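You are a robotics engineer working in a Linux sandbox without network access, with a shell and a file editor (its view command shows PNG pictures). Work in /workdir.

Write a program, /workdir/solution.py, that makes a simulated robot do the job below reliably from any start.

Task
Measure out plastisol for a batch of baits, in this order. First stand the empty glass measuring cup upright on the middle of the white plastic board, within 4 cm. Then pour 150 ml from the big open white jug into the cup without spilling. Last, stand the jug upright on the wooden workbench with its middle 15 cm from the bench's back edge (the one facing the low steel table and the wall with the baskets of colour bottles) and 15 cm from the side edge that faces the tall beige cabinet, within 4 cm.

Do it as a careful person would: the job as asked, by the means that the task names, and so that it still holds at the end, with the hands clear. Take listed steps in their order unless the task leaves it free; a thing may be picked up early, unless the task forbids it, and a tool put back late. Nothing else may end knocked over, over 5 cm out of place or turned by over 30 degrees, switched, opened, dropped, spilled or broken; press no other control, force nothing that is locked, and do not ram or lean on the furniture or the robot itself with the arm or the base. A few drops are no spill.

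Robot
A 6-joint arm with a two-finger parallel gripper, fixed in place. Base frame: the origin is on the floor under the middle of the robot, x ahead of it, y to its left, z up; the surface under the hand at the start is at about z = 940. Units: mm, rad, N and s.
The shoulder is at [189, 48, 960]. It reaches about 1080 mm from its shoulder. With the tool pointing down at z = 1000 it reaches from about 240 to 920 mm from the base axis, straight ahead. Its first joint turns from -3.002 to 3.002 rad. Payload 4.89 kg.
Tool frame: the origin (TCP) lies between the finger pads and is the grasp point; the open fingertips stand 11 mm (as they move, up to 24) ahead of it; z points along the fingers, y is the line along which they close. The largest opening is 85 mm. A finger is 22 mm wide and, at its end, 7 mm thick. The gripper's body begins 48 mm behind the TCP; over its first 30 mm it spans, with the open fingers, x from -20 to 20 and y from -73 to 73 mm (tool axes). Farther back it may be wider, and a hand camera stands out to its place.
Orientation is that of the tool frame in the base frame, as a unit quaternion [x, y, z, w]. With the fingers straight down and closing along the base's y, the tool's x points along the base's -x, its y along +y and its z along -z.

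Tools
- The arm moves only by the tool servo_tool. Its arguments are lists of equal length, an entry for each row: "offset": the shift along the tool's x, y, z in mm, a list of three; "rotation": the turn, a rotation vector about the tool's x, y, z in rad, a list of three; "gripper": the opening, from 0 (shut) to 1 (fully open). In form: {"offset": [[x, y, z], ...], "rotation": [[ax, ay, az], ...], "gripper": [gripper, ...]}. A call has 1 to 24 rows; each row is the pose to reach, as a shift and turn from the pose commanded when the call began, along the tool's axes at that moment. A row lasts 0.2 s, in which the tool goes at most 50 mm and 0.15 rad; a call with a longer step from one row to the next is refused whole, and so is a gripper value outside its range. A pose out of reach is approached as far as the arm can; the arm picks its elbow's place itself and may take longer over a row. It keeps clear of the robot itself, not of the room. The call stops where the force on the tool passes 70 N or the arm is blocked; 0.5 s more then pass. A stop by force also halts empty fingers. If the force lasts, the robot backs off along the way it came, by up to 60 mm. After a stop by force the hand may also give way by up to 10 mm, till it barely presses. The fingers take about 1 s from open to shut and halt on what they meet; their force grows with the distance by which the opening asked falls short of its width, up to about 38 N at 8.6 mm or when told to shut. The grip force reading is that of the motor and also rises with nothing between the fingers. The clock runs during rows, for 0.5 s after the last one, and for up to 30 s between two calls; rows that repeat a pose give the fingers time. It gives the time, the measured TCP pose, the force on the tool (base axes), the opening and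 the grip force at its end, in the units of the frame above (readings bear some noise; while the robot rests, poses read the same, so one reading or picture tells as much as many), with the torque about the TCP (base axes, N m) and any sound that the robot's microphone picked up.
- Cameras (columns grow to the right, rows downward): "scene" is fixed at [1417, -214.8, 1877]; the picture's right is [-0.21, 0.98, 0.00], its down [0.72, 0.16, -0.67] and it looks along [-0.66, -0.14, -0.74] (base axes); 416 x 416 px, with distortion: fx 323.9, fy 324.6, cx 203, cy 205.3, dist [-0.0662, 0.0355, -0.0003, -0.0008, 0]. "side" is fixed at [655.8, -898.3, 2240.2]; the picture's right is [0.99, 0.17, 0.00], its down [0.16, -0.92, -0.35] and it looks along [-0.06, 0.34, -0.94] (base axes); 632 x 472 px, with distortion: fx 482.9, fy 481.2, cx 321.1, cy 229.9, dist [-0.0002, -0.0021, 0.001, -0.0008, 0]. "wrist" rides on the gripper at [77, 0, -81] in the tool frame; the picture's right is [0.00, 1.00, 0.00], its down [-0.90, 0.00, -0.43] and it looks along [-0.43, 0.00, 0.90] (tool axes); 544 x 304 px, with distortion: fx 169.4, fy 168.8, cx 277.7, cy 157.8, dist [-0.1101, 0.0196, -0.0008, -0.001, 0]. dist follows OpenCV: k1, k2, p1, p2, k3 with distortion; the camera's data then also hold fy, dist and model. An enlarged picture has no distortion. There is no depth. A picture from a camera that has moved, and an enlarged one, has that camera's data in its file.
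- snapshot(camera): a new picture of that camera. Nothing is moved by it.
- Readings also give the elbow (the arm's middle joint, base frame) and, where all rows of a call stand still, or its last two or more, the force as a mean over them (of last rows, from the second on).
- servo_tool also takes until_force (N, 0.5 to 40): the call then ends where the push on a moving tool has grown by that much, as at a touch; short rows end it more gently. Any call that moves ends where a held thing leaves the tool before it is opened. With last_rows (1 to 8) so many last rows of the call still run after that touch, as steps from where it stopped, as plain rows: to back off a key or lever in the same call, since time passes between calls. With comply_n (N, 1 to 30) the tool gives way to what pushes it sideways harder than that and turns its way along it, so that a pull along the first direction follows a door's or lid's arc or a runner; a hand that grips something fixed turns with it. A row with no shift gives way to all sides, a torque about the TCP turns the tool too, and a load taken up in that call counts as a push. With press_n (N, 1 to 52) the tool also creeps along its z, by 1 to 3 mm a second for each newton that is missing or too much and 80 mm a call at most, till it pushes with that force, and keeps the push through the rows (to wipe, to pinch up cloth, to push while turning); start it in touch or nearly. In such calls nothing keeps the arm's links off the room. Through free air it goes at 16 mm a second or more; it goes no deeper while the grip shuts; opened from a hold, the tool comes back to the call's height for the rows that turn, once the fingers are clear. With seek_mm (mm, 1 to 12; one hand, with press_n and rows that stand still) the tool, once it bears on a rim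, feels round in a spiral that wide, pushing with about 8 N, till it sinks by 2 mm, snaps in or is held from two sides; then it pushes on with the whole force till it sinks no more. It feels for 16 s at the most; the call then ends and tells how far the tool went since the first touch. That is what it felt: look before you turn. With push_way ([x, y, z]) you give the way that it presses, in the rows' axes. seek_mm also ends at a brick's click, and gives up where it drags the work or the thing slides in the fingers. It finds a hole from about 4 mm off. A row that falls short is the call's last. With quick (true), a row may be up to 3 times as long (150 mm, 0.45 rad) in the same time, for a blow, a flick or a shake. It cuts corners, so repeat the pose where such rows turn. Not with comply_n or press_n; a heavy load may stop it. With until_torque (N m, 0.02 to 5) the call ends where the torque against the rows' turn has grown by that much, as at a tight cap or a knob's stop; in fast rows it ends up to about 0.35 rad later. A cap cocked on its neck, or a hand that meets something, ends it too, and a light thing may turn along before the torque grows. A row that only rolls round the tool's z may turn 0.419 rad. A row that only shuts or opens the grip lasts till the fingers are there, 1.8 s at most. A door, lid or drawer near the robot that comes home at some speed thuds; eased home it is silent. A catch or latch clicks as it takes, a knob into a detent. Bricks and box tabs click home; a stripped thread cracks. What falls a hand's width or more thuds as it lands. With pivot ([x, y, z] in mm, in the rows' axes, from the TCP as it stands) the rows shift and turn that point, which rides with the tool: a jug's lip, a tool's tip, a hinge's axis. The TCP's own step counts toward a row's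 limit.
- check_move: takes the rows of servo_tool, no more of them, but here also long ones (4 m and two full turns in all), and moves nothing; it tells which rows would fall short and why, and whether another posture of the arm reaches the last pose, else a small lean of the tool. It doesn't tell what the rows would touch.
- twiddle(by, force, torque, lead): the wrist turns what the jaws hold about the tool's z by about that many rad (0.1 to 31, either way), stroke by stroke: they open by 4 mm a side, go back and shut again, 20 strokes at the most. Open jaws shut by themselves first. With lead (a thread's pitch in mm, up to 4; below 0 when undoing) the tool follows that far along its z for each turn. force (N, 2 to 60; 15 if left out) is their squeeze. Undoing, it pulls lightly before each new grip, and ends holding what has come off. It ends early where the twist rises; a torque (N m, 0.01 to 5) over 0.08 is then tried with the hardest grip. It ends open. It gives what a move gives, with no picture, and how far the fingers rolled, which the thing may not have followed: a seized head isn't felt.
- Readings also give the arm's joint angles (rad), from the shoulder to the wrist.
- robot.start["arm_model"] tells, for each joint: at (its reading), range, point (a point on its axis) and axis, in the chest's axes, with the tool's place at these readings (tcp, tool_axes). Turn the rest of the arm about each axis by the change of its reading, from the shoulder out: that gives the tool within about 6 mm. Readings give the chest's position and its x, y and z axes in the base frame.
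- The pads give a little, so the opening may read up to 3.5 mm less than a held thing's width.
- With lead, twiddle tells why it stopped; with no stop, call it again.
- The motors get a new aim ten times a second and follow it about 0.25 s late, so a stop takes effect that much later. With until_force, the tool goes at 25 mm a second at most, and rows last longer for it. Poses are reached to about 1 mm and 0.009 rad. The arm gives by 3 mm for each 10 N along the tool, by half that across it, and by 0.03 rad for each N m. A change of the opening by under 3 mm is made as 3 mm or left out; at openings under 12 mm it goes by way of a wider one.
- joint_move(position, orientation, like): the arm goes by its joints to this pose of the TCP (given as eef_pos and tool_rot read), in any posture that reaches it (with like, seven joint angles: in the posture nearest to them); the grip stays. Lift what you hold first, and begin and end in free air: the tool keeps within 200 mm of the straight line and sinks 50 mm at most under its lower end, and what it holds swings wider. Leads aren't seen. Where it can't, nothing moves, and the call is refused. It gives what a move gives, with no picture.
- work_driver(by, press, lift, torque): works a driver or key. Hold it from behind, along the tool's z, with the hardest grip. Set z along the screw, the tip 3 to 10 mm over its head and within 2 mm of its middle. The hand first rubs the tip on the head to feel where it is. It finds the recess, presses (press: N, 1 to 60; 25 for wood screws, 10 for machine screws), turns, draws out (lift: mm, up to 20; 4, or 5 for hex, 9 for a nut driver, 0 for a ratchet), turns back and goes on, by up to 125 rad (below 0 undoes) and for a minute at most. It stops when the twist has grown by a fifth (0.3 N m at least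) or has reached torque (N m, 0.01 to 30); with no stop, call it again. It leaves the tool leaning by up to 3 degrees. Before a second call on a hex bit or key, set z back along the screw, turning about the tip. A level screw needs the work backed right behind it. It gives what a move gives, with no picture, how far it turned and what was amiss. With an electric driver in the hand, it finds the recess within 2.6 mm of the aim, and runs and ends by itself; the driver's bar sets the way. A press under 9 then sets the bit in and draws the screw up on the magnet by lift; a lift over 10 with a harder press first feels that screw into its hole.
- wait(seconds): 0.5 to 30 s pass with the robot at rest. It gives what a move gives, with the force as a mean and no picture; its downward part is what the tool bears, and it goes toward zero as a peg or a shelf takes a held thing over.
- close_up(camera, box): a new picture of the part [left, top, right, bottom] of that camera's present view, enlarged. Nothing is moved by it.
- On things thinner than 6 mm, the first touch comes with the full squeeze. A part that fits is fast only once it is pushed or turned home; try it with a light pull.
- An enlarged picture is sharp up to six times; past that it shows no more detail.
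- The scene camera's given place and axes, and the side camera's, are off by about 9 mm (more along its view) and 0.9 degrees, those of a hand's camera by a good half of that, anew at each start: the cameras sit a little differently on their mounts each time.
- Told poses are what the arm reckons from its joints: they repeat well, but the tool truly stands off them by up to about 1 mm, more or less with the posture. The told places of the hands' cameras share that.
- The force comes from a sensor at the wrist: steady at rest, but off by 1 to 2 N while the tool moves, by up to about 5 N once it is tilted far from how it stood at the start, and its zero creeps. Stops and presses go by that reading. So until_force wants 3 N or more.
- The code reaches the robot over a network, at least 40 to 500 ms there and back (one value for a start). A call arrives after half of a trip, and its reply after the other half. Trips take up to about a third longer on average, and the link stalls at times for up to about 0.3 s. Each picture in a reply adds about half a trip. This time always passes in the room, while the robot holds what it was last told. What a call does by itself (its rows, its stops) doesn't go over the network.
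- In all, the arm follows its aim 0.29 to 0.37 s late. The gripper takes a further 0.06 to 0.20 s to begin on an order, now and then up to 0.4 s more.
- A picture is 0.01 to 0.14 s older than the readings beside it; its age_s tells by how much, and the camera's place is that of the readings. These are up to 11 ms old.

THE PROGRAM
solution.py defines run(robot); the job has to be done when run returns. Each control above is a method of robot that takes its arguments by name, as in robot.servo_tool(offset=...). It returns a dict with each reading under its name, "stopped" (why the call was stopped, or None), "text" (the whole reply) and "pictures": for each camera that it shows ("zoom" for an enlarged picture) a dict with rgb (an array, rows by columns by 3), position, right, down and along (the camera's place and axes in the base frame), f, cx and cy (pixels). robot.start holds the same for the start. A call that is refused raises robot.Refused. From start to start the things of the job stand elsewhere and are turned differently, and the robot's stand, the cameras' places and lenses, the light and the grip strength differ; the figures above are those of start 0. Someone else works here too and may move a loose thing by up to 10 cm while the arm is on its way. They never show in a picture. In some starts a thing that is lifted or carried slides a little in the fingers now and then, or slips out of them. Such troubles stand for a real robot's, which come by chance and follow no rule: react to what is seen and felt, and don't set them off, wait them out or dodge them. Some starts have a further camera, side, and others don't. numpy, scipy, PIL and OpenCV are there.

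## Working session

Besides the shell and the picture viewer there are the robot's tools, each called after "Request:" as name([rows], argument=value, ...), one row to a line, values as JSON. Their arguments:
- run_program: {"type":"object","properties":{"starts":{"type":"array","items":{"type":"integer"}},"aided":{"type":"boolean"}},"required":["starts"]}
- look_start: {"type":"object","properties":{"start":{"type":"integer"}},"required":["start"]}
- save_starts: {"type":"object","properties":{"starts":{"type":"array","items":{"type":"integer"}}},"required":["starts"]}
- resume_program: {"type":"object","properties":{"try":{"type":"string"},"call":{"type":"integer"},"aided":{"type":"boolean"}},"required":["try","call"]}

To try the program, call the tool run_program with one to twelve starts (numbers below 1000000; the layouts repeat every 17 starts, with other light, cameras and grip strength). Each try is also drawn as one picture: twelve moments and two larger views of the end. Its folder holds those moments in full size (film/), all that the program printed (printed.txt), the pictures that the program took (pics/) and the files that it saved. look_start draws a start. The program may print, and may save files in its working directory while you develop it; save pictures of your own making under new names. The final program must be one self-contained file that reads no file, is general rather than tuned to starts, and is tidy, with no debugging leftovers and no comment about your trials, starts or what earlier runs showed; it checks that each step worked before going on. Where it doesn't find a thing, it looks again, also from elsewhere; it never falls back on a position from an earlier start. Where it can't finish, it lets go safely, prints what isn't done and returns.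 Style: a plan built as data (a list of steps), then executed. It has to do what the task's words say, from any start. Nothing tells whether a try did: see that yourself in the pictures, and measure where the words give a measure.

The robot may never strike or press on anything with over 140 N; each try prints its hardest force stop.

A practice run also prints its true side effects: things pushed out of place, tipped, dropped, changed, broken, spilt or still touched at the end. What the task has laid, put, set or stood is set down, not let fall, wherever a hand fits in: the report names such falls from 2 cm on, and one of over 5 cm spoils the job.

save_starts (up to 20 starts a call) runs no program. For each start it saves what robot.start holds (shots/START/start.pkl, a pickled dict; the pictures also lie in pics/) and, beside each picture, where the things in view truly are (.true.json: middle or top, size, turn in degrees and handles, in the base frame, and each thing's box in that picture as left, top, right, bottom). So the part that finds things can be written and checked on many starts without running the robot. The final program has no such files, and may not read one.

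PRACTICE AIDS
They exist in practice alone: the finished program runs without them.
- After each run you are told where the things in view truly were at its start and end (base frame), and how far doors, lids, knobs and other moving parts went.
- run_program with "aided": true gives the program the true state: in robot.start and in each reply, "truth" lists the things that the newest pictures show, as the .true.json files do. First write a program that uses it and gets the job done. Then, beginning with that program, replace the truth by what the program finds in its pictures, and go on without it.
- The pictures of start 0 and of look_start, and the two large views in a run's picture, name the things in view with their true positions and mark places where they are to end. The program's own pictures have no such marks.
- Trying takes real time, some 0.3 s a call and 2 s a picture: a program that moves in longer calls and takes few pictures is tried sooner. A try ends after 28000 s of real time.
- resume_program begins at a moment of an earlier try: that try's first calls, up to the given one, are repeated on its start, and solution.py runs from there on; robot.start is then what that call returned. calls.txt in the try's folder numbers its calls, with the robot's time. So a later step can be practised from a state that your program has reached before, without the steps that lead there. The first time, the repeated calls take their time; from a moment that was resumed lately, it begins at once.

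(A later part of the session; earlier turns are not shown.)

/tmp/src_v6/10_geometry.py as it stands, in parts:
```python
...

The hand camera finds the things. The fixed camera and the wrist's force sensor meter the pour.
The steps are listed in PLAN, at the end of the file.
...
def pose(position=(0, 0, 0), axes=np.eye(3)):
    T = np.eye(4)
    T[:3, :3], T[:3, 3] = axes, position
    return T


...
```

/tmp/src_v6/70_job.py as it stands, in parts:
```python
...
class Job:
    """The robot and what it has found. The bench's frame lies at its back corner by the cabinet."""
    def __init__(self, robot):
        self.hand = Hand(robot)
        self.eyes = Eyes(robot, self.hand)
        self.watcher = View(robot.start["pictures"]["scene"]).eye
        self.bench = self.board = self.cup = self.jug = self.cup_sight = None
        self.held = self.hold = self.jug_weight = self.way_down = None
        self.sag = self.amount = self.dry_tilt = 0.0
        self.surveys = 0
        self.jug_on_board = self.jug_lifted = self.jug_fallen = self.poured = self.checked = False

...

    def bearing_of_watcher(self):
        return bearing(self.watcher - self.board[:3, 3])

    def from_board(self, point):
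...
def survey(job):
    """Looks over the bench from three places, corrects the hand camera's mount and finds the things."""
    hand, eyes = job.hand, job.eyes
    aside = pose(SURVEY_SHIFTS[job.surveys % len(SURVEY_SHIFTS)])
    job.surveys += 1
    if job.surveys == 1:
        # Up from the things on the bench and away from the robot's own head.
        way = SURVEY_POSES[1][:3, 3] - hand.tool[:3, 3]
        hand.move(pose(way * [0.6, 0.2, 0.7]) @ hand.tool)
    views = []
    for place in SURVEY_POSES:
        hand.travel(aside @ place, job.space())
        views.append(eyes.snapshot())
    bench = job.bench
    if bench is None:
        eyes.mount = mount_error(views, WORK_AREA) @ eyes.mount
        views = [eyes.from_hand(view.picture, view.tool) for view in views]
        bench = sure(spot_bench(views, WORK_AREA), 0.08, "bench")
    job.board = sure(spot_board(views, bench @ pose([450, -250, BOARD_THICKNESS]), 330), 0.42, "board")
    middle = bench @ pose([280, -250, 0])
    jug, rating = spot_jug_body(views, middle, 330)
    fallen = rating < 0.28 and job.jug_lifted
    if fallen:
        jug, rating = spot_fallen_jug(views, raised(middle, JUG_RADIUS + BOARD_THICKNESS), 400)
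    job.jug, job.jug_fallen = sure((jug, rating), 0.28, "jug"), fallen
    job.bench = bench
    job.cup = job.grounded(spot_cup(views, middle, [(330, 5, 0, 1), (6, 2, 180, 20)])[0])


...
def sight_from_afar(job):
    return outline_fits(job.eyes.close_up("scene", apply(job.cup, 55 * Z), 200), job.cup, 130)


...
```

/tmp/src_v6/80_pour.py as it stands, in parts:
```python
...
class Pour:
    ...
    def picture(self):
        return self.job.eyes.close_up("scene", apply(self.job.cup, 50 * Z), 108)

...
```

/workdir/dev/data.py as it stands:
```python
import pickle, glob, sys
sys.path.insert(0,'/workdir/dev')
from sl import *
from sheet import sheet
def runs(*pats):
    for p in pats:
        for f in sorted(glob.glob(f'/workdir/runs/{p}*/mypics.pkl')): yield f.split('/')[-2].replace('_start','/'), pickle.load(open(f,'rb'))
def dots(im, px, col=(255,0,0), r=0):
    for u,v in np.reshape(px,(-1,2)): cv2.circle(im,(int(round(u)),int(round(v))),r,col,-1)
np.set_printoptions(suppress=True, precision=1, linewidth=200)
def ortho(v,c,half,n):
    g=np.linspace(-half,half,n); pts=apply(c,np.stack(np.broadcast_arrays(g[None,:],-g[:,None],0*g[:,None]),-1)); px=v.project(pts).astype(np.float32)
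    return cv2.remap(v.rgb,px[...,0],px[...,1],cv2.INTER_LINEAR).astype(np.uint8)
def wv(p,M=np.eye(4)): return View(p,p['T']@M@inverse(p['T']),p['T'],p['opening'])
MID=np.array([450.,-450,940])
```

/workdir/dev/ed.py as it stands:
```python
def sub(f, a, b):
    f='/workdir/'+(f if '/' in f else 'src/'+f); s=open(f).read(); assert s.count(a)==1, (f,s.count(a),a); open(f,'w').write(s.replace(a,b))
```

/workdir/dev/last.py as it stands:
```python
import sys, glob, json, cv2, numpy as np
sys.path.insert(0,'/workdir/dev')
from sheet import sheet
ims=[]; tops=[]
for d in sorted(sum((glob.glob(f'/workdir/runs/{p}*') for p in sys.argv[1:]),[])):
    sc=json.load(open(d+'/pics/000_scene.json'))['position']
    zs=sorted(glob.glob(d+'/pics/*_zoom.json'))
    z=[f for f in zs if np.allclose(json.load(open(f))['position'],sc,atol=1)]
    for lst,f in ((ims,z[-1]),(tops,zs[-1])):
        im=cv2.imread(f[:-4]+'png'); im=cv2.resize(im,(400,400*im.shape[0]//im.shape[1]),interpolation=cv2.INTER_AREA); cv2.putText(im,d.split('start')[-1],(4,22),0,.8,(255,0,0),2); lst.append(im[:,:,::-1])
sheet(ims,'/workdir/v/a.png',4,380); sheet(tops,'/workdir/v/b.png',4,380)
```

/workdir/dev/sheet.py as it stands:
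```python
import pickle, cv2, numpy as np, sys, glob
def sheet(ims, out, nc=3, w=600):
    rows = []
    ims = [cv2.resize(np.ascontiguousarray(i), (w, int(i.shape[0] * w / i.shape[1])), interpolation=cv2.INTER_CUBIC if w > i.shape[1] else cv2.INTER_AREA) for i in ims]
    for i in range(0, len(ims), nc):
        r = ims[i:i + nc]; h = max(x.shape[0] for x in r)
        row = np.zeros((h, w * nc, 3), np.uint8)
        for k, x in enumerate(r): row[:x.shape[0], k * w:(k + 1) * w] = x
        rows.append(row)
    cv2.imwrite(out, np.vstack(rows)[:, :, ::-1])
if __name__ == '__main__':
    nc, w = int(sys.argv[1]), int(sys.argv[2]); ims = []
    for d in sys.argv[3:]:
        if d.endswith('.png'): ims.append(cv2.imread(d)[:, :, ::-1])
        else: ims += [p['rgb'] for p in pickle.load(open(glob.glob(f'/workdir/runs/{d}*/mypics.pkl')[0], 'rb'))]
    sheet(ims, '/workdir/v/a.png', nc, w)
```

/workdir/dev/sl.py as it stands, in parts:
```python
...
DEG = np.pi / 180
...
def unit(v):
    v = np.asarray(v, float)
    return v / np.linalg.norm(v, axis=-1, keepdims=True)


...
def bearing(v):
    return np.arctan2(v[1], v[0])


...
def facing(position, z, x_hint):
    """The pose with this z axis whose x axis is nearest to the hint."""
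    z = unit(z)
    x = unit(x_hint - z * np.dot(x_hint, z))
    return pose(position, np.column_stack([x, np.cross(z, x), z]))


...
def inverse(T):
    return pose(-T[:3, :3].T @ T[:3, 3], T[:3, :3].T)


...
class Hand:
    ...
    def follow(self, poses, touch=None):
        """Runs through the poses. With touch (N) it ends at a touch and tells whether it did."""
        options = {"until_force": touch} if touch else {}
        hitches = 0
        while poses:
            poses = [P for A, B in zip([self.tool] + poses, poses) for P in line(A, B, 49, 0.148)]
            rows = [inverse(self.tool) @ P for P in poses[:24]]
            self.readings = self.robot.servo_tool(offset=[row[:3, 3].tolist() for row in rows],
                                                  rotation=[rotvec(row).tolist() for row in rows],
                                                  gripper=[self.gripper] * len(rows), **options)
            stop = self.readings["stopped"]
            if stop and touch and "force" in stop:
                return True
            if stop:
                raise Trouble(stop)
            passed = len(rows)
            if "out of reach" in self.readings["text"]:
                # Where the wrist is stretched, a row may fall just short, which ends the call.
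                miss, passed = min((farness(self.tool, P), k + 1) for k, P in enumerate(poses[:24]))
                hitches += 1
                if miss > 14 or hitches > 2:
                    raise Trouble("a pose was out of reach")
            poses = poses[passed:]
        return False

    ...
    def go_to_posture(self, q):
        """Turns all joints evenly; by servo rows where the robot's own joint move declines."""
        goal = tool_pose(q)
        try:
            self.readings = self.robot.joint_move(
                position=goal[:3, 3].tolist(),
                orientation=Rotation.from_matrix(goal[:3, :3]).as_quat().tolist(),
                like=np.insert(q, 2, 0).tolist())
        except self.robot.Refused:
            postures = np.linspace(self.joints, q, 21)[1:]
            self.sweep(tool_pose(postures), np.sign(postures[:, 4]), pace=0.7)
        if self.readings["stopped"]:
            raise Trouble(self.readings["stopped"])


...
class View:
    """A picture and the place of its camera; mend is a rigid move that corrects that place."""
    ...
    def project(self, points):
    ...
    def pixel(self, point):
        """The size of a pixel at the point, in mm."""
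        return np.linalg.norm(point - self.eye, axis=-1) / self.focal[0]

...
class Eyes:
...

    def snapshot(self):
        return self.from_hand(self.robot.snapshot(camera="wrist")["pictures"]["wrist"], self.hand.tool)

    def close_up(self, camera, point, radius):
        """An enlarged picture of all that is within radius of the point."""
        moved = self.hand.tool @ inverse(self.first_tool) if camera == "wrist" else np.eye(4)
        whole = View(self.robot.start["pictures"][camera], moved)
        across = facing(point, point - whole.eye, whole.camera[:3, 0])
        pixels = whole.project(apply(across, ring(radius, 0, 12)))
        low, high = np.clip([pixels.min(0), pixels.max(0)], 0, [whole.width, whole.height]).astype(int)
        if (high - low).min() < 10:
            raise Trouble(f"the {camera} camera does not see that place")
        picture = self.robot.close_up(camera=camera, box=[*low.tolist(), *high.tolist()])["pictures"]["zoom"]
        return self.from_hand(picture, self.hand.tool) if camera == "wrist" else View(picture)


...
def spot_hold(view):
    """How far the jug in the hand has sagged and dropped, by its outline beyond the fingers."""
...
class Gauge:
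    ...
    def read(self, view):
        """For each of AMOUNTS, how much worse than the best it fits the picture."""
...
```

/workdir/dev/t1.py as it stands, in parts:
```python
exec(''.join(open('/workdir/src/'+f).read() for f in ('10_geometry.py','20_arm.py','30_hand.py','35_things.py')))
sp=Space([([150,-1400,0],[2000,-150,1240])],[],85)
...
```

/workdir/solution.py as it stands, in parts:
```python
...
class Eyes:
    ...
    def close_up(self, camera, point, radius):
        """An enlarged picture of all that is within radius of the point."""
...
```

View /workdir/runs/082_start249/film.png

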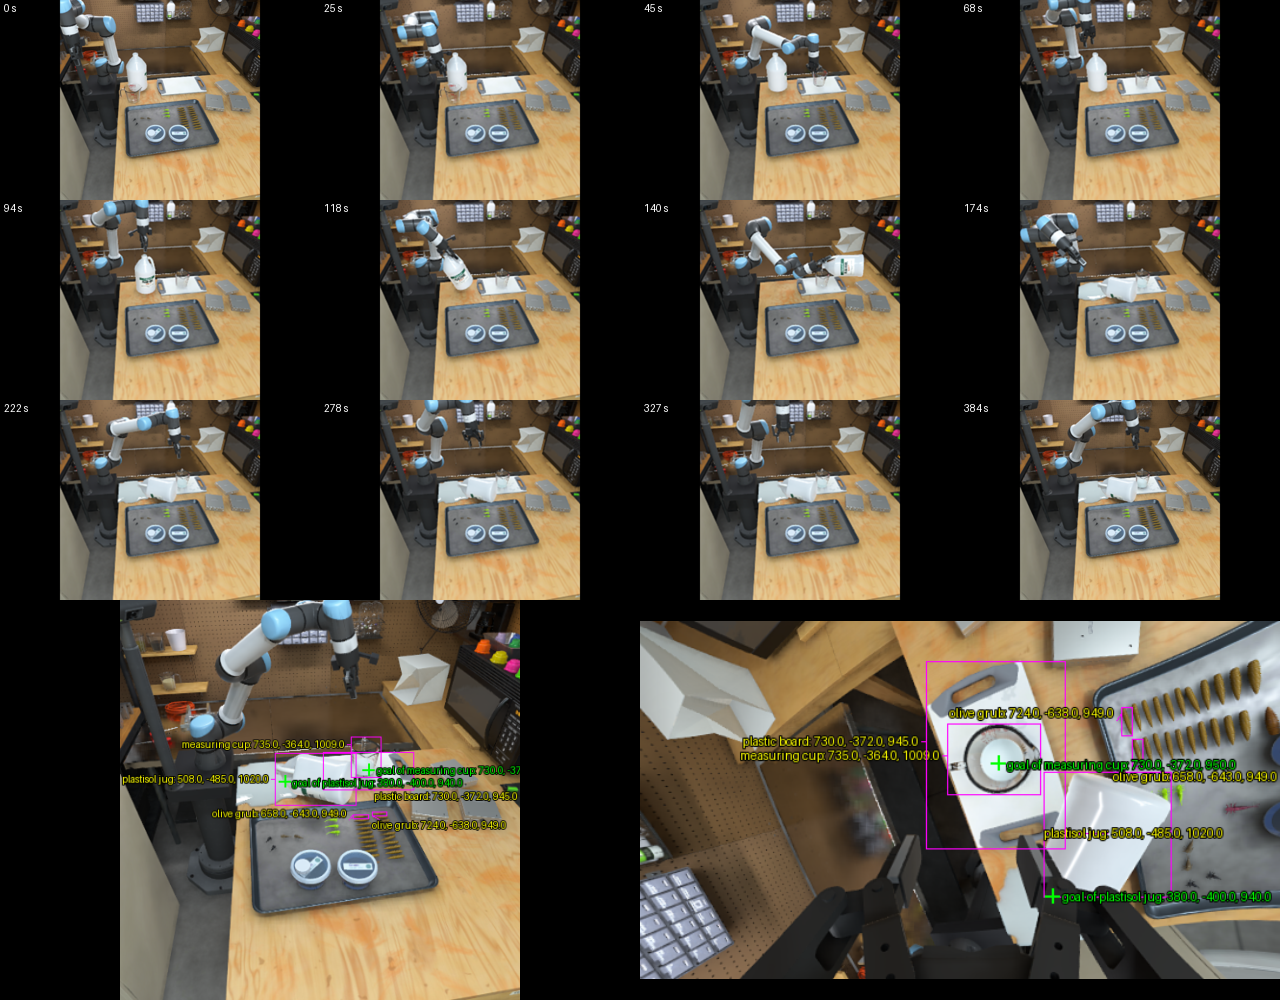

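```bash
cd /workdir; sed -n 50,175p runs/082_start249/calls.txt | tr '\n' ';' | sed 's/servo_tool/sv/g; s/joint_move/jm/g; s/close_up/cu/g; s/snapshot/SN/g; s/ s / /g'; echo; ls runs/082_start249/pics/*.png | xargs -n1 basename | tr '\n' ' '; cd dev; python - <<'E'
s=open('near2.py').read()
a=s.index('C={'); b=s.index('ims=[]')
s=s[:a]+"C={248:(787,-368,-142),249:(735,-364,-101),250:(678,-311,-88),251:(734,-316,-102),252:(686,-370,-135),253:(788,-368,-136),254:(737,-366,-122),255:(665,-364,-47),256:(741,-373,-157),257:(787,-368,-138),258:(784,-415,-104),259:(781,-365,-83)}\n"+s[b:]
open('near3.py','w').write(s.replace('080_','082_'))
E
python near3.py; python last.py 082
```

```text
50 90.5 sv;51 92.0 sv;52 93.7 sv;53 95.0 jm;54 95.2 SN;55 95.5 cu;56 97.6 sv;57 99.5 jm;58 101.4 jm;59 103.2 jm;60 105.1 jm;61 106.3 wait;62 106.4 SN;63 111.3 sv;64 112.9 sv;65 114.6 sv;66 116.9 sv;67 118.5 sv;68 119.7 wait;69 119.8 SN;70 122.6 sv;71 122.8 SN;72 125.9 sv;73 126.1 SN;74 126.5 cu;75 128.6 sv;76 129.7 wait;77 130.9 wait;78 131.1 cu;79 132.9 sv;80 133.2 cu;81 134.4 wait;82 134.6 cu;83 136.7 sv;84 136.9 cu;85 138.1 wait;86 138.3 cu;87 140.2 sv;88 140.4 cu;89 141.7 wait;90 141.8 cu;91 143.8 sv;92 143.9 cu;93 145.2 wait;94 145.4 cu;95 147.2 sv;96 147.4 cu;97 148.7 wait;98 148.8 cu;99 150.6 sv;100 150.8 cu;101 152.1 wait;102 152.2 cu;103 154.2 sv;104 154.3 cu;105 155.6 wait;106 155.8 cu;107 156.1 cu;108 156.4 cu;109 156.7 cu;110 156.9 cu;111 157.2 cu;112 157.5 cu;113 158.8 sv;114 161.0 wait;115 161.2 cu;116 163.2 sv;117 163.4 SN;118 165.5 sv;119 168.1 sv;120 169.3 wait;121 171.0 sv;122 172.7 jm;123 174.4 jm;124 176.1 jm;125 177.6 jm;126 177.8 SN;127 178.0 cu;128 179.3 jm;129 179.5 SN;130 179.8 cu;131 181.6 sv;132 183.4 jm;133 185.4 jm;134 186.5 wait;135 186.7 SN;136 188.0 wait;137 189.1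 sv;138 191.5 sv;139 192.8 jm;140 193.0 SN;141 193.3 cu;142 194.5 jm;143 194.7 SN;144 194.9 cu;145 196.4 jm;146 196.5 SN;147 196.8 cu;148 198.6 jm;149 198.8 SN;150 199.0 cu;151 200.4 wait;152 201.6 sv;153 203.2 sv;154 204.8 jm;155 206.3 jm;156 206.5 SN;157 208.2 jm;158 209.8 jm;159 211.4 jm;160 211.6 SN;161 213.5 jm;162 215.4 jm;163 215.6 SN;164 222.3 jm;165 222.5 SN;166 222.9 cu;167 224.6 jm;168 224.8 SN;169 226.1 jm;170 226.3 SN;171 228.3 jm;172 228.5 SN;173 231.2 wait;174 233.2 sv;175 235.5 sv;
000_scene.png 000_side.png 000_wrist.png 003_wrist.png 008_wrist.png 012_wrist.png 015_wrist.png 016_zoom.png 024_wrist.png 039_wrist.png 040_zoom.png 041_zoom.png 043_wrist.png 044_zoom.png 056_wrist.png 069_wrist.png 070_zoom.png 079_wrist.png 088_wrist.png 090_wrist.png 093_wrist.png 094_zoom.png 098_zoom.png 101_zoom.png 103_zoom.png 105_zoom.png 107_zoom.png 110_zoom.png 112_zoom.png 114_zoom.png 116_zoom.png 118_zoom.png 121_zoom.png 123_zoom.png 125_zoom.png 127_zoom.png 129_zoom.png 130_zoom.png 131_zoom.png 132_zoom.png 134_zoom.png 135_zoom.png 136_zoom.png 139_zoom.png 141_wrist.png 152_wrist.png 153_zoom.png 155_wrist.png 156_zoom.png 162_wrist.png 167_wrist.png 168_zoom.png 170_wrist.png 171_zoom.png 174_wrist.png 175_zoom.png 177_wrist.png 178_zoom.png 184_wrist.png 189_wrist.png 192_wrist.png 195_wrist.png 196_zoom.png 198_wrist.png 200_wrist.png 202_wrist.png 212_wrist.png 217_wrist.png 220_wrist.png 222_wrist.png 223_zoom.png 226_wrist.png 228_wrist.png 230_wrist.png 240_wrist.png 244_wrist.png 248_wrist.png 250_wrist.png 251_zoom.png 253_wrist.png 255_wrist.png 257_wrist.png 267_wrist.png 272_wrist.png 275_wrist.png 277_wrist.png 278_zoom.png 280_wrist.png 282_wrist.png 284_wrist.png 294_wrist.png 298_wrist.png 302_wrist.png 304_wrist.png 305_zoom.png 307_wrist.png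 309_wrist.png 311_wrist.png 248 el 31 h 28.4 ml 149
249 el 35 h 27.2 ml 142
250 el 42 h 31.6 ml 167
251 el 53 h 31.3 ml 166
252 el 40 h 27.4 ml 143
253 el 78 h 17.8 ml 87
254 el 37 h 27.4 ml 143
255 el 55 h 27.3 ml 143
256 el 55 h 27.1 ml 141
257 el 44 h 28.1 ml 147
258 el 51 h 29.7 ml 156
259 el 43 h 27.7 ml 145
```

View /workdir/v/n.png

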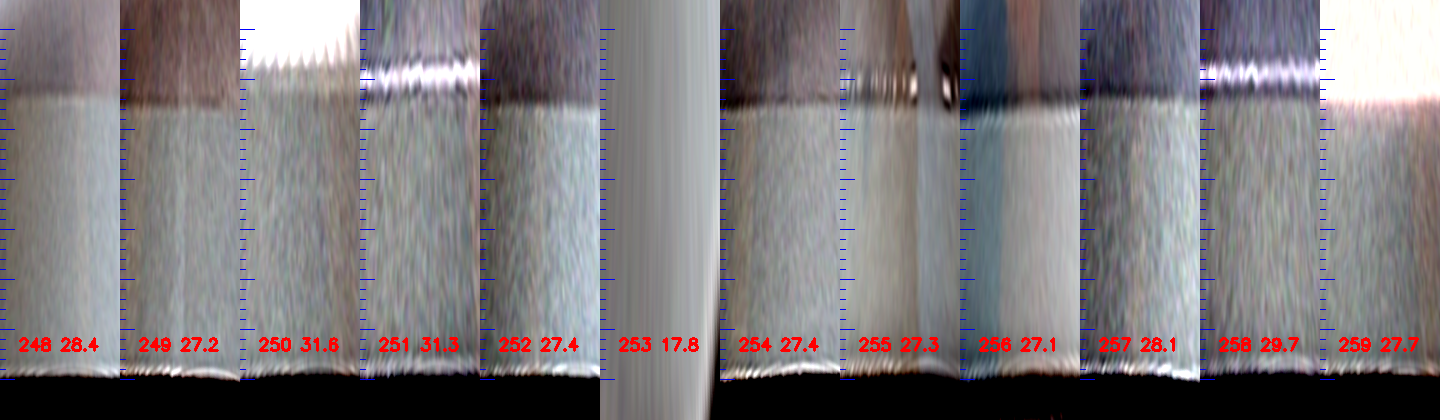

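```bash
cd /workdir/dev; cat > n6.py <<'E'
from data import *
import json
d='/workdir/runs/082_start249/pics/'
ims=[cv2.imread(d+n+'_wrist.png')[:,:,::-1] for n in ('088','090','093','141')]
sheet(ims,'/workdir/v/h.png',2,700)
def load(f): return dict(json.load(open(f)),rgb=cv2.imread(f[:-4]+'png')[:,:,::-1])
for n in ('088','090','093','141'):
    p=load(d+n+'_wrist.json'); v=View(p); T=v.camera@inverse(facing([77,0,-81],[-0.43,0,0.903],Y))
    (s,dr),r=spot_hold(View(p,tool=T,opening=17)); print(n,round(s/DEG),dr,round(r,2))
E
python n6.py; sed -i "s/for run,(x,y,a) in .*/for run,(x,y,a) in {'082_start253':(788,-368,-136)}.items():/" n5.py; python n5.py; tail -1 ../runs/082_start253/calls.txt; sed -n 70,122p ../runs/082_start253/calls.txt | tr '\n' ';' | sed 's/servo_tool/sv/g; s/joint_move/jm/g; s/close_up/cu/g; s/snapshot/SN/g; s/ s / /g'
```

```text
088 0 0 0.83
090 -1 -6 0.88
093 0 0 0.78
141 16 15 0.82
082_start253 tan 4.69 [-41, -41, 116, 120, 117, 116, 120, -41, -41, 121, 114, 134, 114, 116, 117, 114, 175, -41]
136 192.9 s joint_move
70 121.7 sv;71 121.8 SN;72 122.2 cu;73 124.4 sv;74 125.6 wait;75 126.7 wait;76 126.9 cu;77 128.9 sv;78 129.1 cu;79 130.3 wait;80 130.5 cu;81 132.4 sv;82 132.6 cu;83 133.8 wait;84 134.0 cu;85 135.1 sv;86 135.3 cu;87 136.4 sv;88 136.6 cu;89 137.9 wait;90 138.0 cu;91 139.4 sv;92 141.5 wait;93 141.7 cu;94 143.4 sv;95 143.6 SN;96 144.1 cu;97 146.2 sv;98 147.4 wait;99 148.5 wait;100 148.7 cu;101 150.7 sv;102 150.8 cu;103 152.1 wait;104 152.2 cu;105 154.2 sv;106 154.3 cu;107 155.5 wait;108 155.7 cu;109 156.0 cu;110 157.2 wait;111 157.4 cu;112 159.5 sv;113 159.7 cu;114 160.8 sv;115 161.0 cu;116 162.1 sv;117 164.3 wait;118 164.5 cu;119 166.4 sv;120 166.6 SN;121 168.3 sv;122 171.8 sv;
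```

View /workdir/v/h.png

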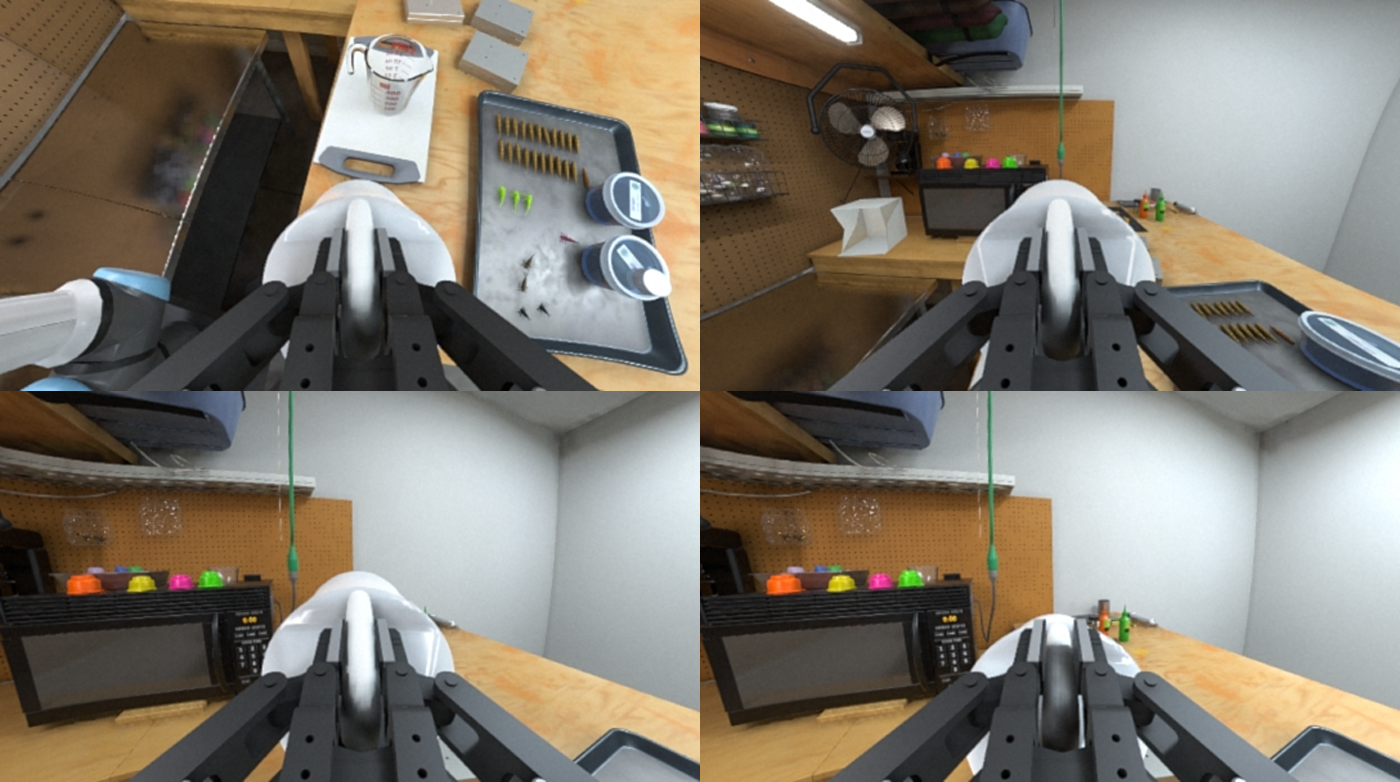

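View /workdir/v/n.png

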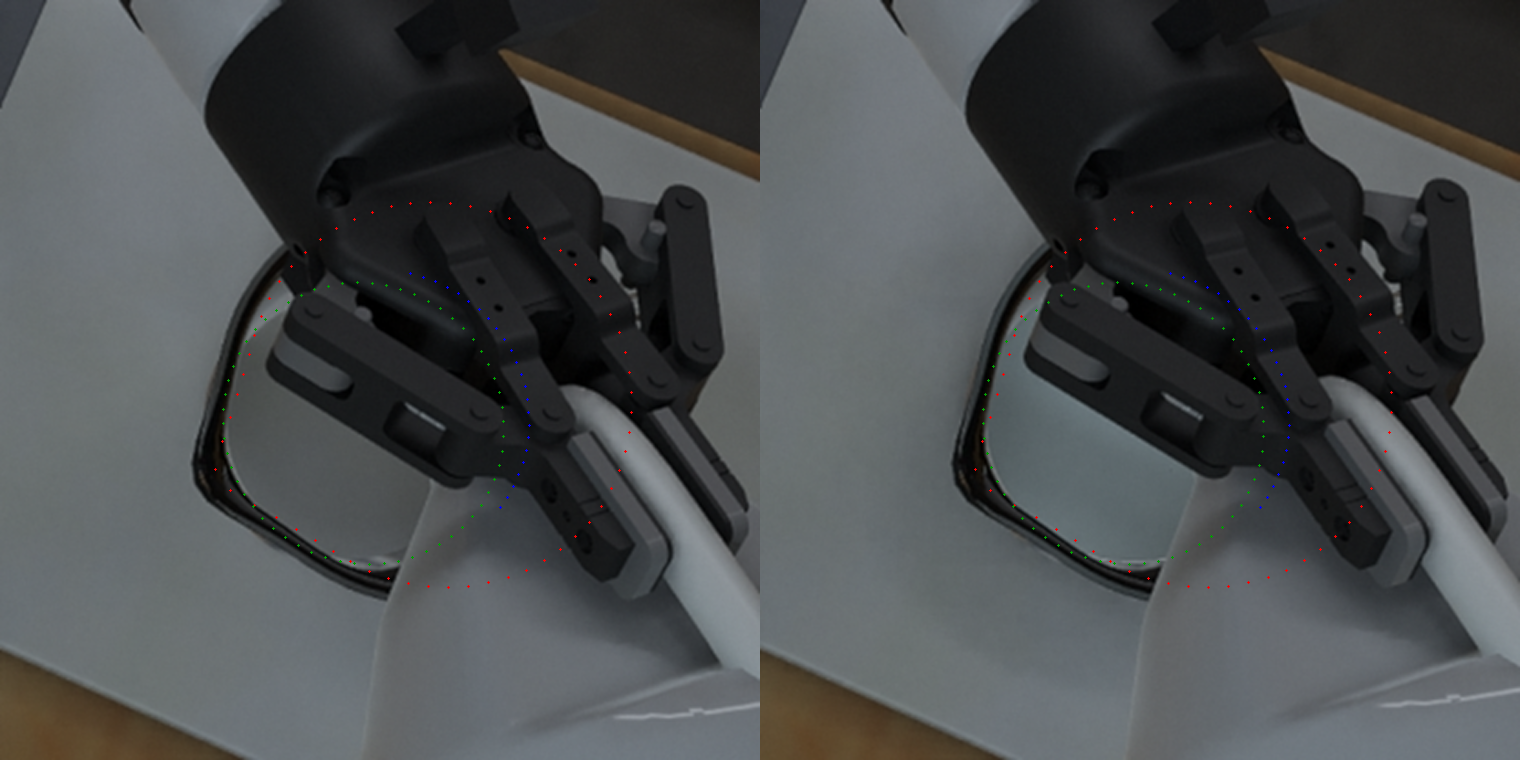

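```bash
cd /workdir/dev; cat > n7.py <<'E'
from data import *
import json,re,os
S={}
for d in glob.glob('/workdir/runs/*_start*')+glob.glob('/workdir/shots/*'):
    s=int(re.findall(r'\d+',os.path.basename(d))[-1]); r={}
    for c in ('scene','side'):
        fs=sorted(glob.glob(d+f'/pics/000_{c}.json'))
        if fs:
            p=json.load(open(fs[0])); im=cv2.imread(fs[0][:-4]+'png'); v=View(dict(p,rgb=im)); P=np.array([730,-372,990.]); e=v.eye-P; u=v.project(P)
            r[c]=(round(np.arcsin(unit(e)[2])/DEG),round(bearing(e)/DEG),round(float(v.pixel(P)),1),int(min(*u,v.width-u[0],v.height-u[1])))
    if r: S[s]=r
print(len(S),'with side',sum('side' in r for r in S.values()))
print(np.histogram([r['scene'][0] for r in S.values()],range(20,95,5)))
print(np.histogram([r['side'][0] for r in S.values() if 'side' in r],range(20,95,5))[0])
for s,r in sorted(S.items()):
    if r['scene'][0]>=58: print(s,r)
print([r['side'] for r in S.values() if 'side' in r])
E
python n7.py; python - <<'E'
import glob,cv2,sys
from sheet import sheet
ims=[]
for s in (253,248,257):
    f=sorted(glob.glob(f'/workdir/runs/082_start{s}/pics/*_zoom.png'))[-1]; ims.append(cv2.imread(f)[:,:,::-1])
sheet(ims,'/workdir/v/h.png',3,560)
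E
```

```text
203 with side 203
(array([ 0,  0, 23, 44, 42, 43, 31,  8,  8,  3,  0,  1,  0,  0]), array([20, 25, 30, 35, 40, 45, 50, 55, 60, 65, 70, 75, 80, 85, 90]))
[ 1  0  0  1  1  0  0  0  3 11 66 89 27  4]
14 {'scene': (66, -3, 3.9, 182), 'side': (76, 177, 3.3, 225)}
21 {'scene': (61, 10, 4.0, 192), 'side': (88, 79, 4.0, 181)}
31 {'scene': (60, 8, 3.8, 185), 'side': (73, 178, 3.2, 183)}
38 {'scene': (58, 2, 4.1, 198), 'side': (76, -174, 3.2, 223)}
40 {'scene': (65, 104, 3.9, 167), 'side': (62, -104, 3.1, 165)}
105 {'scene': (61, 6, 3.8, 204), 'side': (80, 178, 2.6, 216)}
122 {'scene': (66, 70, 3.6, 175), 'side': (73, -175, 3.3, 219)}
128 {'scene': (63, 105, 4.0, 154), 'side': (76, -98, 2.4, 197)}
133 {'scene': (58, -29, 3.5, 154), 'side': (67, -174, 3.2, 188)}
137 {'scene': (60, -11, 3.9, 189), 'side': (77, -178, 2.9, 209)}
141 {'scene': (63, 0, 4.0, 194), 'side': (72, 178, 3.8, 224)}
158 {'scene': (59, -29, 3.8, 153), 'side': (70, 177, 3.8, 229)}
170 {'scene': (63, 10, 3.8, 184), 'side': (71, 178, 3.9, 210)}
247 {'scene': (64, 102, 3.9, 153), 'side': (75, -176, 3.1, 214)}
253 {'scene': (79, -127, 4.7, 163), 'side': (24, -137, 2.9, 180)}
[(77, -162, 2.9, 194), (66, -117, 2.8, 152), (75, -172, 3.2, 175), (73, 172, 3.4, 228), (81, 180, 3.0, 205), (76, -168, 3.1, 208), (78, -174, 3.3, 222), (77, 163, 2.7, 157), (74, -168, 3.6, 215), (72, 178, 3.8, 224), (80, 178, 2.6, 216), (74, 172, 3.0, 192), (77, -131, 3.2, 191), (73, -175, 3.3, 219), (74, -159, 3.0, 163), (76, -98, 2.4, 197), (88, 79, 4.0, 181), (76, -170, 3.2, 223), (80, 165, 2.7, 207), (77, 161, 2.5, 154), (79, -74, 3.2, 203), (73, 174, 2.8, 211), (74, 162, 2.7, 184), (77, 174, 3.4, 227), (72, 172, 2.7, 164), (71, 173, 3.2, 216), (73, -177, 3.8, 226), (81, 179, 3.7, 225), (73, 178, 3.2, 183), (77, -166, 3.2, 216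), (81, -167, 3.9, 211), (76, 165, 3.1, 175), (81, -180, 3.4, 230), (73, 172, 3.8, 231), (67, -174, 3.2, 188), (24, -137, 2.9, 180), (78, -165, 2.9, 200), (77, -105, 3.3, 223), (78, -156, 3.9, 234), (77, 171, 3.6, 170), (79, 154, 2.7, 223), (77, -178, 2.9, 209), (68, 166, 2.4, 153), (75, -178, 2.8, 195), (84, -7, 3.5, 221), (73, 161, 2.7, 202), (75, 178, 2.9, 193), (70, 177, 3.8, 229), (69, 174, 4.0, 204), (74, 175, 3.2, 232), (74, -171, 3.4, 220), (76, -174, 3.2, 223), (72, -175, 3.7, 191), (70, 154, 2.6, 142), (70, -86, 2.5, 225), (76, 170, 3.3, 208), (75, -176, 3.1, 214), (85, 168, 3.5, 164), (71, 178, 3.9, 210), (72, 168, 3.4, 215), (75, 171, 3.0, 211), (77, -173, 3.2, 227), (80, 75, 2.8, 194), (71, 154, 2.7, 162), (75, 171, 2.9, 204), (69, 171, 3.4, 217), (79, 179, 3.0, 222), (62, -104, 3.1, 165), (77, 168, 3.5, 222), (70, -174, 3.2, 154), (75, 172, 3.4, 228), (81, -70, 3.7, 185), (75, 166, 3.8, 214), (77, 170, 3.3, 230), (74, 159, 3.2, 141), (75, 159, 2.8, 138), (77, -54, 3.5, 229), (79, -175, 3.6, 207), (79, -174, 3.6, 202), (78, 172, 3.1, 195), (82, -81, 3.2, 176), (80, 168, 2.7, 177), (76, -165, 3.2, 216), (75, 175, 3.0, 217), (78, 160, 2.7, 226), (73, -166, 3.1, 228), (72, 175, 3.4, 219), (68, 179, 3.3, 198), (75, 170, 3.3, 208), (72, -165, 3.2, 218), (73, -174, 3.4, 196), (70, 176, 3.1, 172), (74, 176, 3.5, 230), (76, 158, 2.8, 229), (80, -167, 3.4, 227), (68, 173, 2.9, 202), (74, 175, 3.3, 231), (75, 164, 2.7, 187), (72, 177, 3.3, 157), (83, -171, 3.5, 178), (79, -175, 3.1, 222), (71, 178, 3.8, 234), (73, 170, 3.2, 225), (83, 161, 3.2, 150), (74, -177, 3.3, 228), (73, -166, 3.1, 171), (75, -109, 3.3, 235), (76, -82, 2.6, 216), (67, -98, 2.8, 214), (78, 123, 2.6, 160), (72, 155, 3.2, 136), (80, -165, 3.3, 219), (76, -178, 3.0, 183), (74, -70, 2.4, 187), (76, 173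, 3.7, 225), (74, 164, 3.1, 135), (74, 171, 2.6, 148), (81, 79, 2.9, 201), (77, 177, 3.3, 218), (73, 173, 3.6, 233), (62, -107, 2.9, 175), (72, -57, 2.8, 201), (77, 172, 2.9, 172), (78, 155, 2.4, 204), (64, -126, 3.4, 182), (78, -176, 3.7, 214), (75, -124, 3.3, 172), (71, 160, 2.9, 210), (76, 174, 3.4, 219), (80, -76, 3.4, 213), (72, -173, 2.5, 214), (74, 160, 2.9, 221), (67, 169, 2.7, 178), (82, -99, 3.2, 181), (78, 157, 3.5, 210), (73, -169, 3.8, 149), (77, -174, 2.9, 208), (73, 170, 3.7, 217), (81, 159, 2.7, 208), (79, -162, 3.1, 204), (69, 169, 2.8, 206), (76, 152, 2.8, 173), (84, -173, 3.2, 214), (83, -163, 3.2, 224), (84, -29, 2.9, 214), (78, -164, 2.9, 193), (76, 177, 3.3, 225), (67, 175, 3.6, 195), (87, 85, 3.1, 174), (74, 180, 3.2, 217), (75, -178, 3.7, 222), (74, 179, 3.3, 230), (78, -172, 3.3, 234), (72, 176, 3.2, 178), (77, 158, 3.5, 170), (78, 178, 3.2, 173), (73, -98, 3.3, 219), (79, 162, 2.7, 223), (78, -168, 3.2, 197), (72, -173, 3.3, 151), (39, -121, 3.2, 175), (71, 170, 2.8, 212), (77, 175, 3.3, 213), (73, 163, 2.9, 156), (80, -164, 3.3, 213), (75, 166, 2.3, 165), (79, -131, 3.8, 232), (75, -178, 3.0, 205), (79, -178, 3.4, 224), (82, -20, 3.5, 195), (72, 176, 3.2, 194), (75, -170, 3.2, 178), (81, 177, 2.6, 157), (75, 177, 3.2, 211), (73, 177, 2.9, 179), (78, -178, 2.6, 190), (77, 171, 3.3, 171), (87, -53, 3.7, 177), (74, -173, 2.8, 168), (73, 170, 3.5, 203), (75, -66, 3.1, 175), (74, 171, 3.4, 224), (72, 155, 2.7, 192), (72, -65, 2.5, 153), (76, 164, 2.9, 211), (76, -71, 2.4, 190), (76, 164, 3.5, 221), (76, -178, 3.3, 209), (74, -173, 3.4, 204), (77, 163, 2.9, 220), (74, -177, 3.6, 205), (77, -84, 2.5, 225), (80, -135, 2.4, 186), (75, -171, 3.1, 228), (73, 178, 3.3, 227), (44, -67, 2.6, 194), (77, 172, 3.1, 166), (76, 159, 2.7, 172), (81, -179, 3.8, 223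), (77, -87, 2.4, 140), (77, -161, 3.0, 197), (79, -176, 3.1, 226), (70, -171, 2.8, 209)]
```

View /workdir/v/h.png

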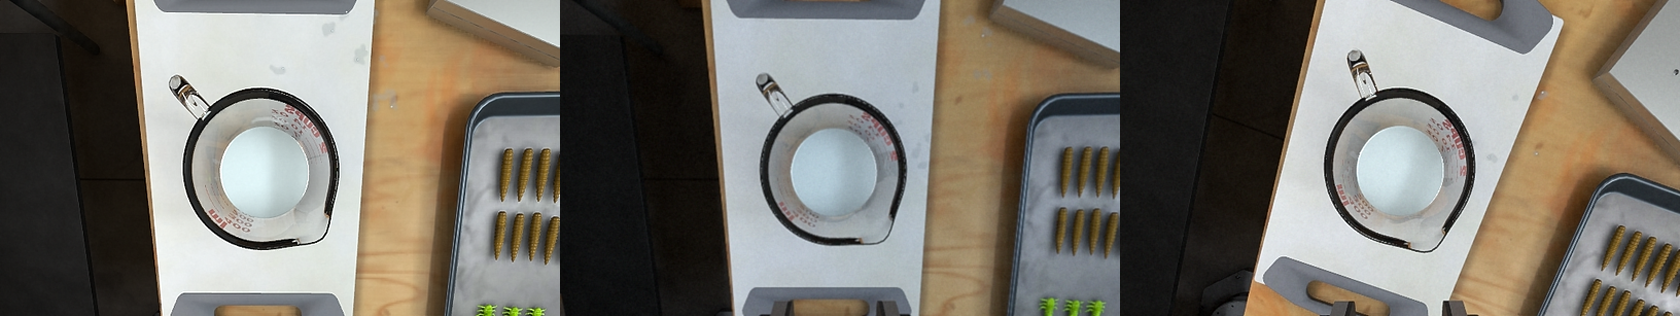

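```bash
cd /workdir; rm -rf /tmp/src_v7; cp -r src /tmp/src_v7; python - <<'E'
import sys; sys.path.insert(0,'dev')
from ed import sub
sub('70_job.py','''        self.watcher = View(robot.start["pictures"]["scene"]).eye
''','''        pictures = robot.start["pictures"]
        self.fixed_eyes = {name: View(pictures[name]).eye for name in ("scene", "side") if name in pictures}
''')
sub('70_job.py','''    def bearing_of_watcher(self):
        return bearing(self.watcher - self.board[:3, 3])
''','''    def watcher(self):
        """The fixed camera that meters the pour: the first that is not so high that the hand hides the cup."""
        steepness = {name: unit(eye - self.board[:3, 3])[2] for name, eye in self.fixed_eyes.items()}
        return min(steepness, key=lambda name: max(steepness[name], np.sin(70 * DEG)))

    def bearing_of_watcher(self):
        return bearing(self.fixed_eyes[self.watcher()] - self.board[:3, 3])
''')
E
python - <<'E'
import sys; sys.path.insert(0,'/workdir/dev')
from ed import sub
# chosen once, so that it can't change between two looks at the cup
sub('70_job.py','''    def watcher(self):
        """The fixed camera that meters the pour: the first that is not so high that the hand hides the cup."""
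''','''    def best_watcher(self):
        """The first fixed camera that doesn't look down so steeply that the hand would hide the cup."""
''')
sub('70_job.py','self.fixed_eyes[self.watcher()]','self.fixed_eyes[self.watcher]')
sub('70_job.py','self.bench = self.board = self.cup = self.jug = self.cup_sight = None','self.bench = self.board = self.cup = self.jug = self.cup_sight = self.watcher = None')
sub('70_job.py','''    middle = bench @ pose([280, -250, 0])
''','''    job.watcher = job.watcher or job.best_watcher()
    middle = bench @ pose([280, -250, 0])
''')
sub('70_job.py','job.eyes.close_up("scene", ','job.eyes.close_up(job.watcher, ')
sub('80_pour.py','self.job.eyes.close_up("scene", ','self.job.eyes.close_up(self.job.watcher, ')
sub('10_geometry.py','The fixed camera and','A fixed camera and')
E
./mk.sh; awk 'length>110{print FILENAME": "FNR}' src/*.py; grep -n 'watcher\|"scene"' solution.py; python - <<'E'
import sys,json,cv2,numpy as np; sys.dont_write_bytecode=True
import solution as S
for run,b in (('082_start253',(780,-372)),('080_start247',(680,-322)),('082_start250',(680,-322))):
    d='runs/'+run+'/pics/000_'
    class R: start=dict(opening=85,eef_pos=[0,0,0],tool_rot=[0,0,0,1],pictures={c:dict(json.load(open(d+c+'.json')),rgb=cv2.imread(d+c+'.png')) for c in ('wrist','side','scene')})
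    j=S.Job(R); j.board=S.pose([*b,951]); a=j.best_watcher(); del R.start['pictures']['side']; j=S.Job(R); j.board=S.pose([*b,951]); print(run,a,j.best_watcher())
E
cp solution.py /tmp/final_v8.py
```

```text
1016:        self.fixed_eyes = {name: View(pictures[name]).eye for name in ("scene", "side") if name in pictures}
1017:        self.bench = self.board = self.cup = self.jug = self.cup_sight = self.watcher = None
1046:    def best_watcher(self):
1051:    def bearing_of_watcher(self):
1052:        return bearing(self.fixed_eyes[self.watcher] - self.board[:3, 3])
1083:    job.watcher = job.watcher or job.best_watcher()
1165:    return outline_fits(job.eyes.close_up(job.watcher, apply(job.cup, 55 * Z), 200), job.cup, 130)
1255:    places = [standing(job.board[:3, 3], job.bearing_of_watcher() + angle) @ pose(-CUP_MIDDLE)
1276:        aside, roll = option[0] - job.bearing_of_watcher(), option[1]
1510:        return self.job.eyes.close_up(self.job.watcher, apply(self.job.cup, 50 * Z), 108)
082_start253 side scene
080_start247 scene scene
082_start250 scene scene
```

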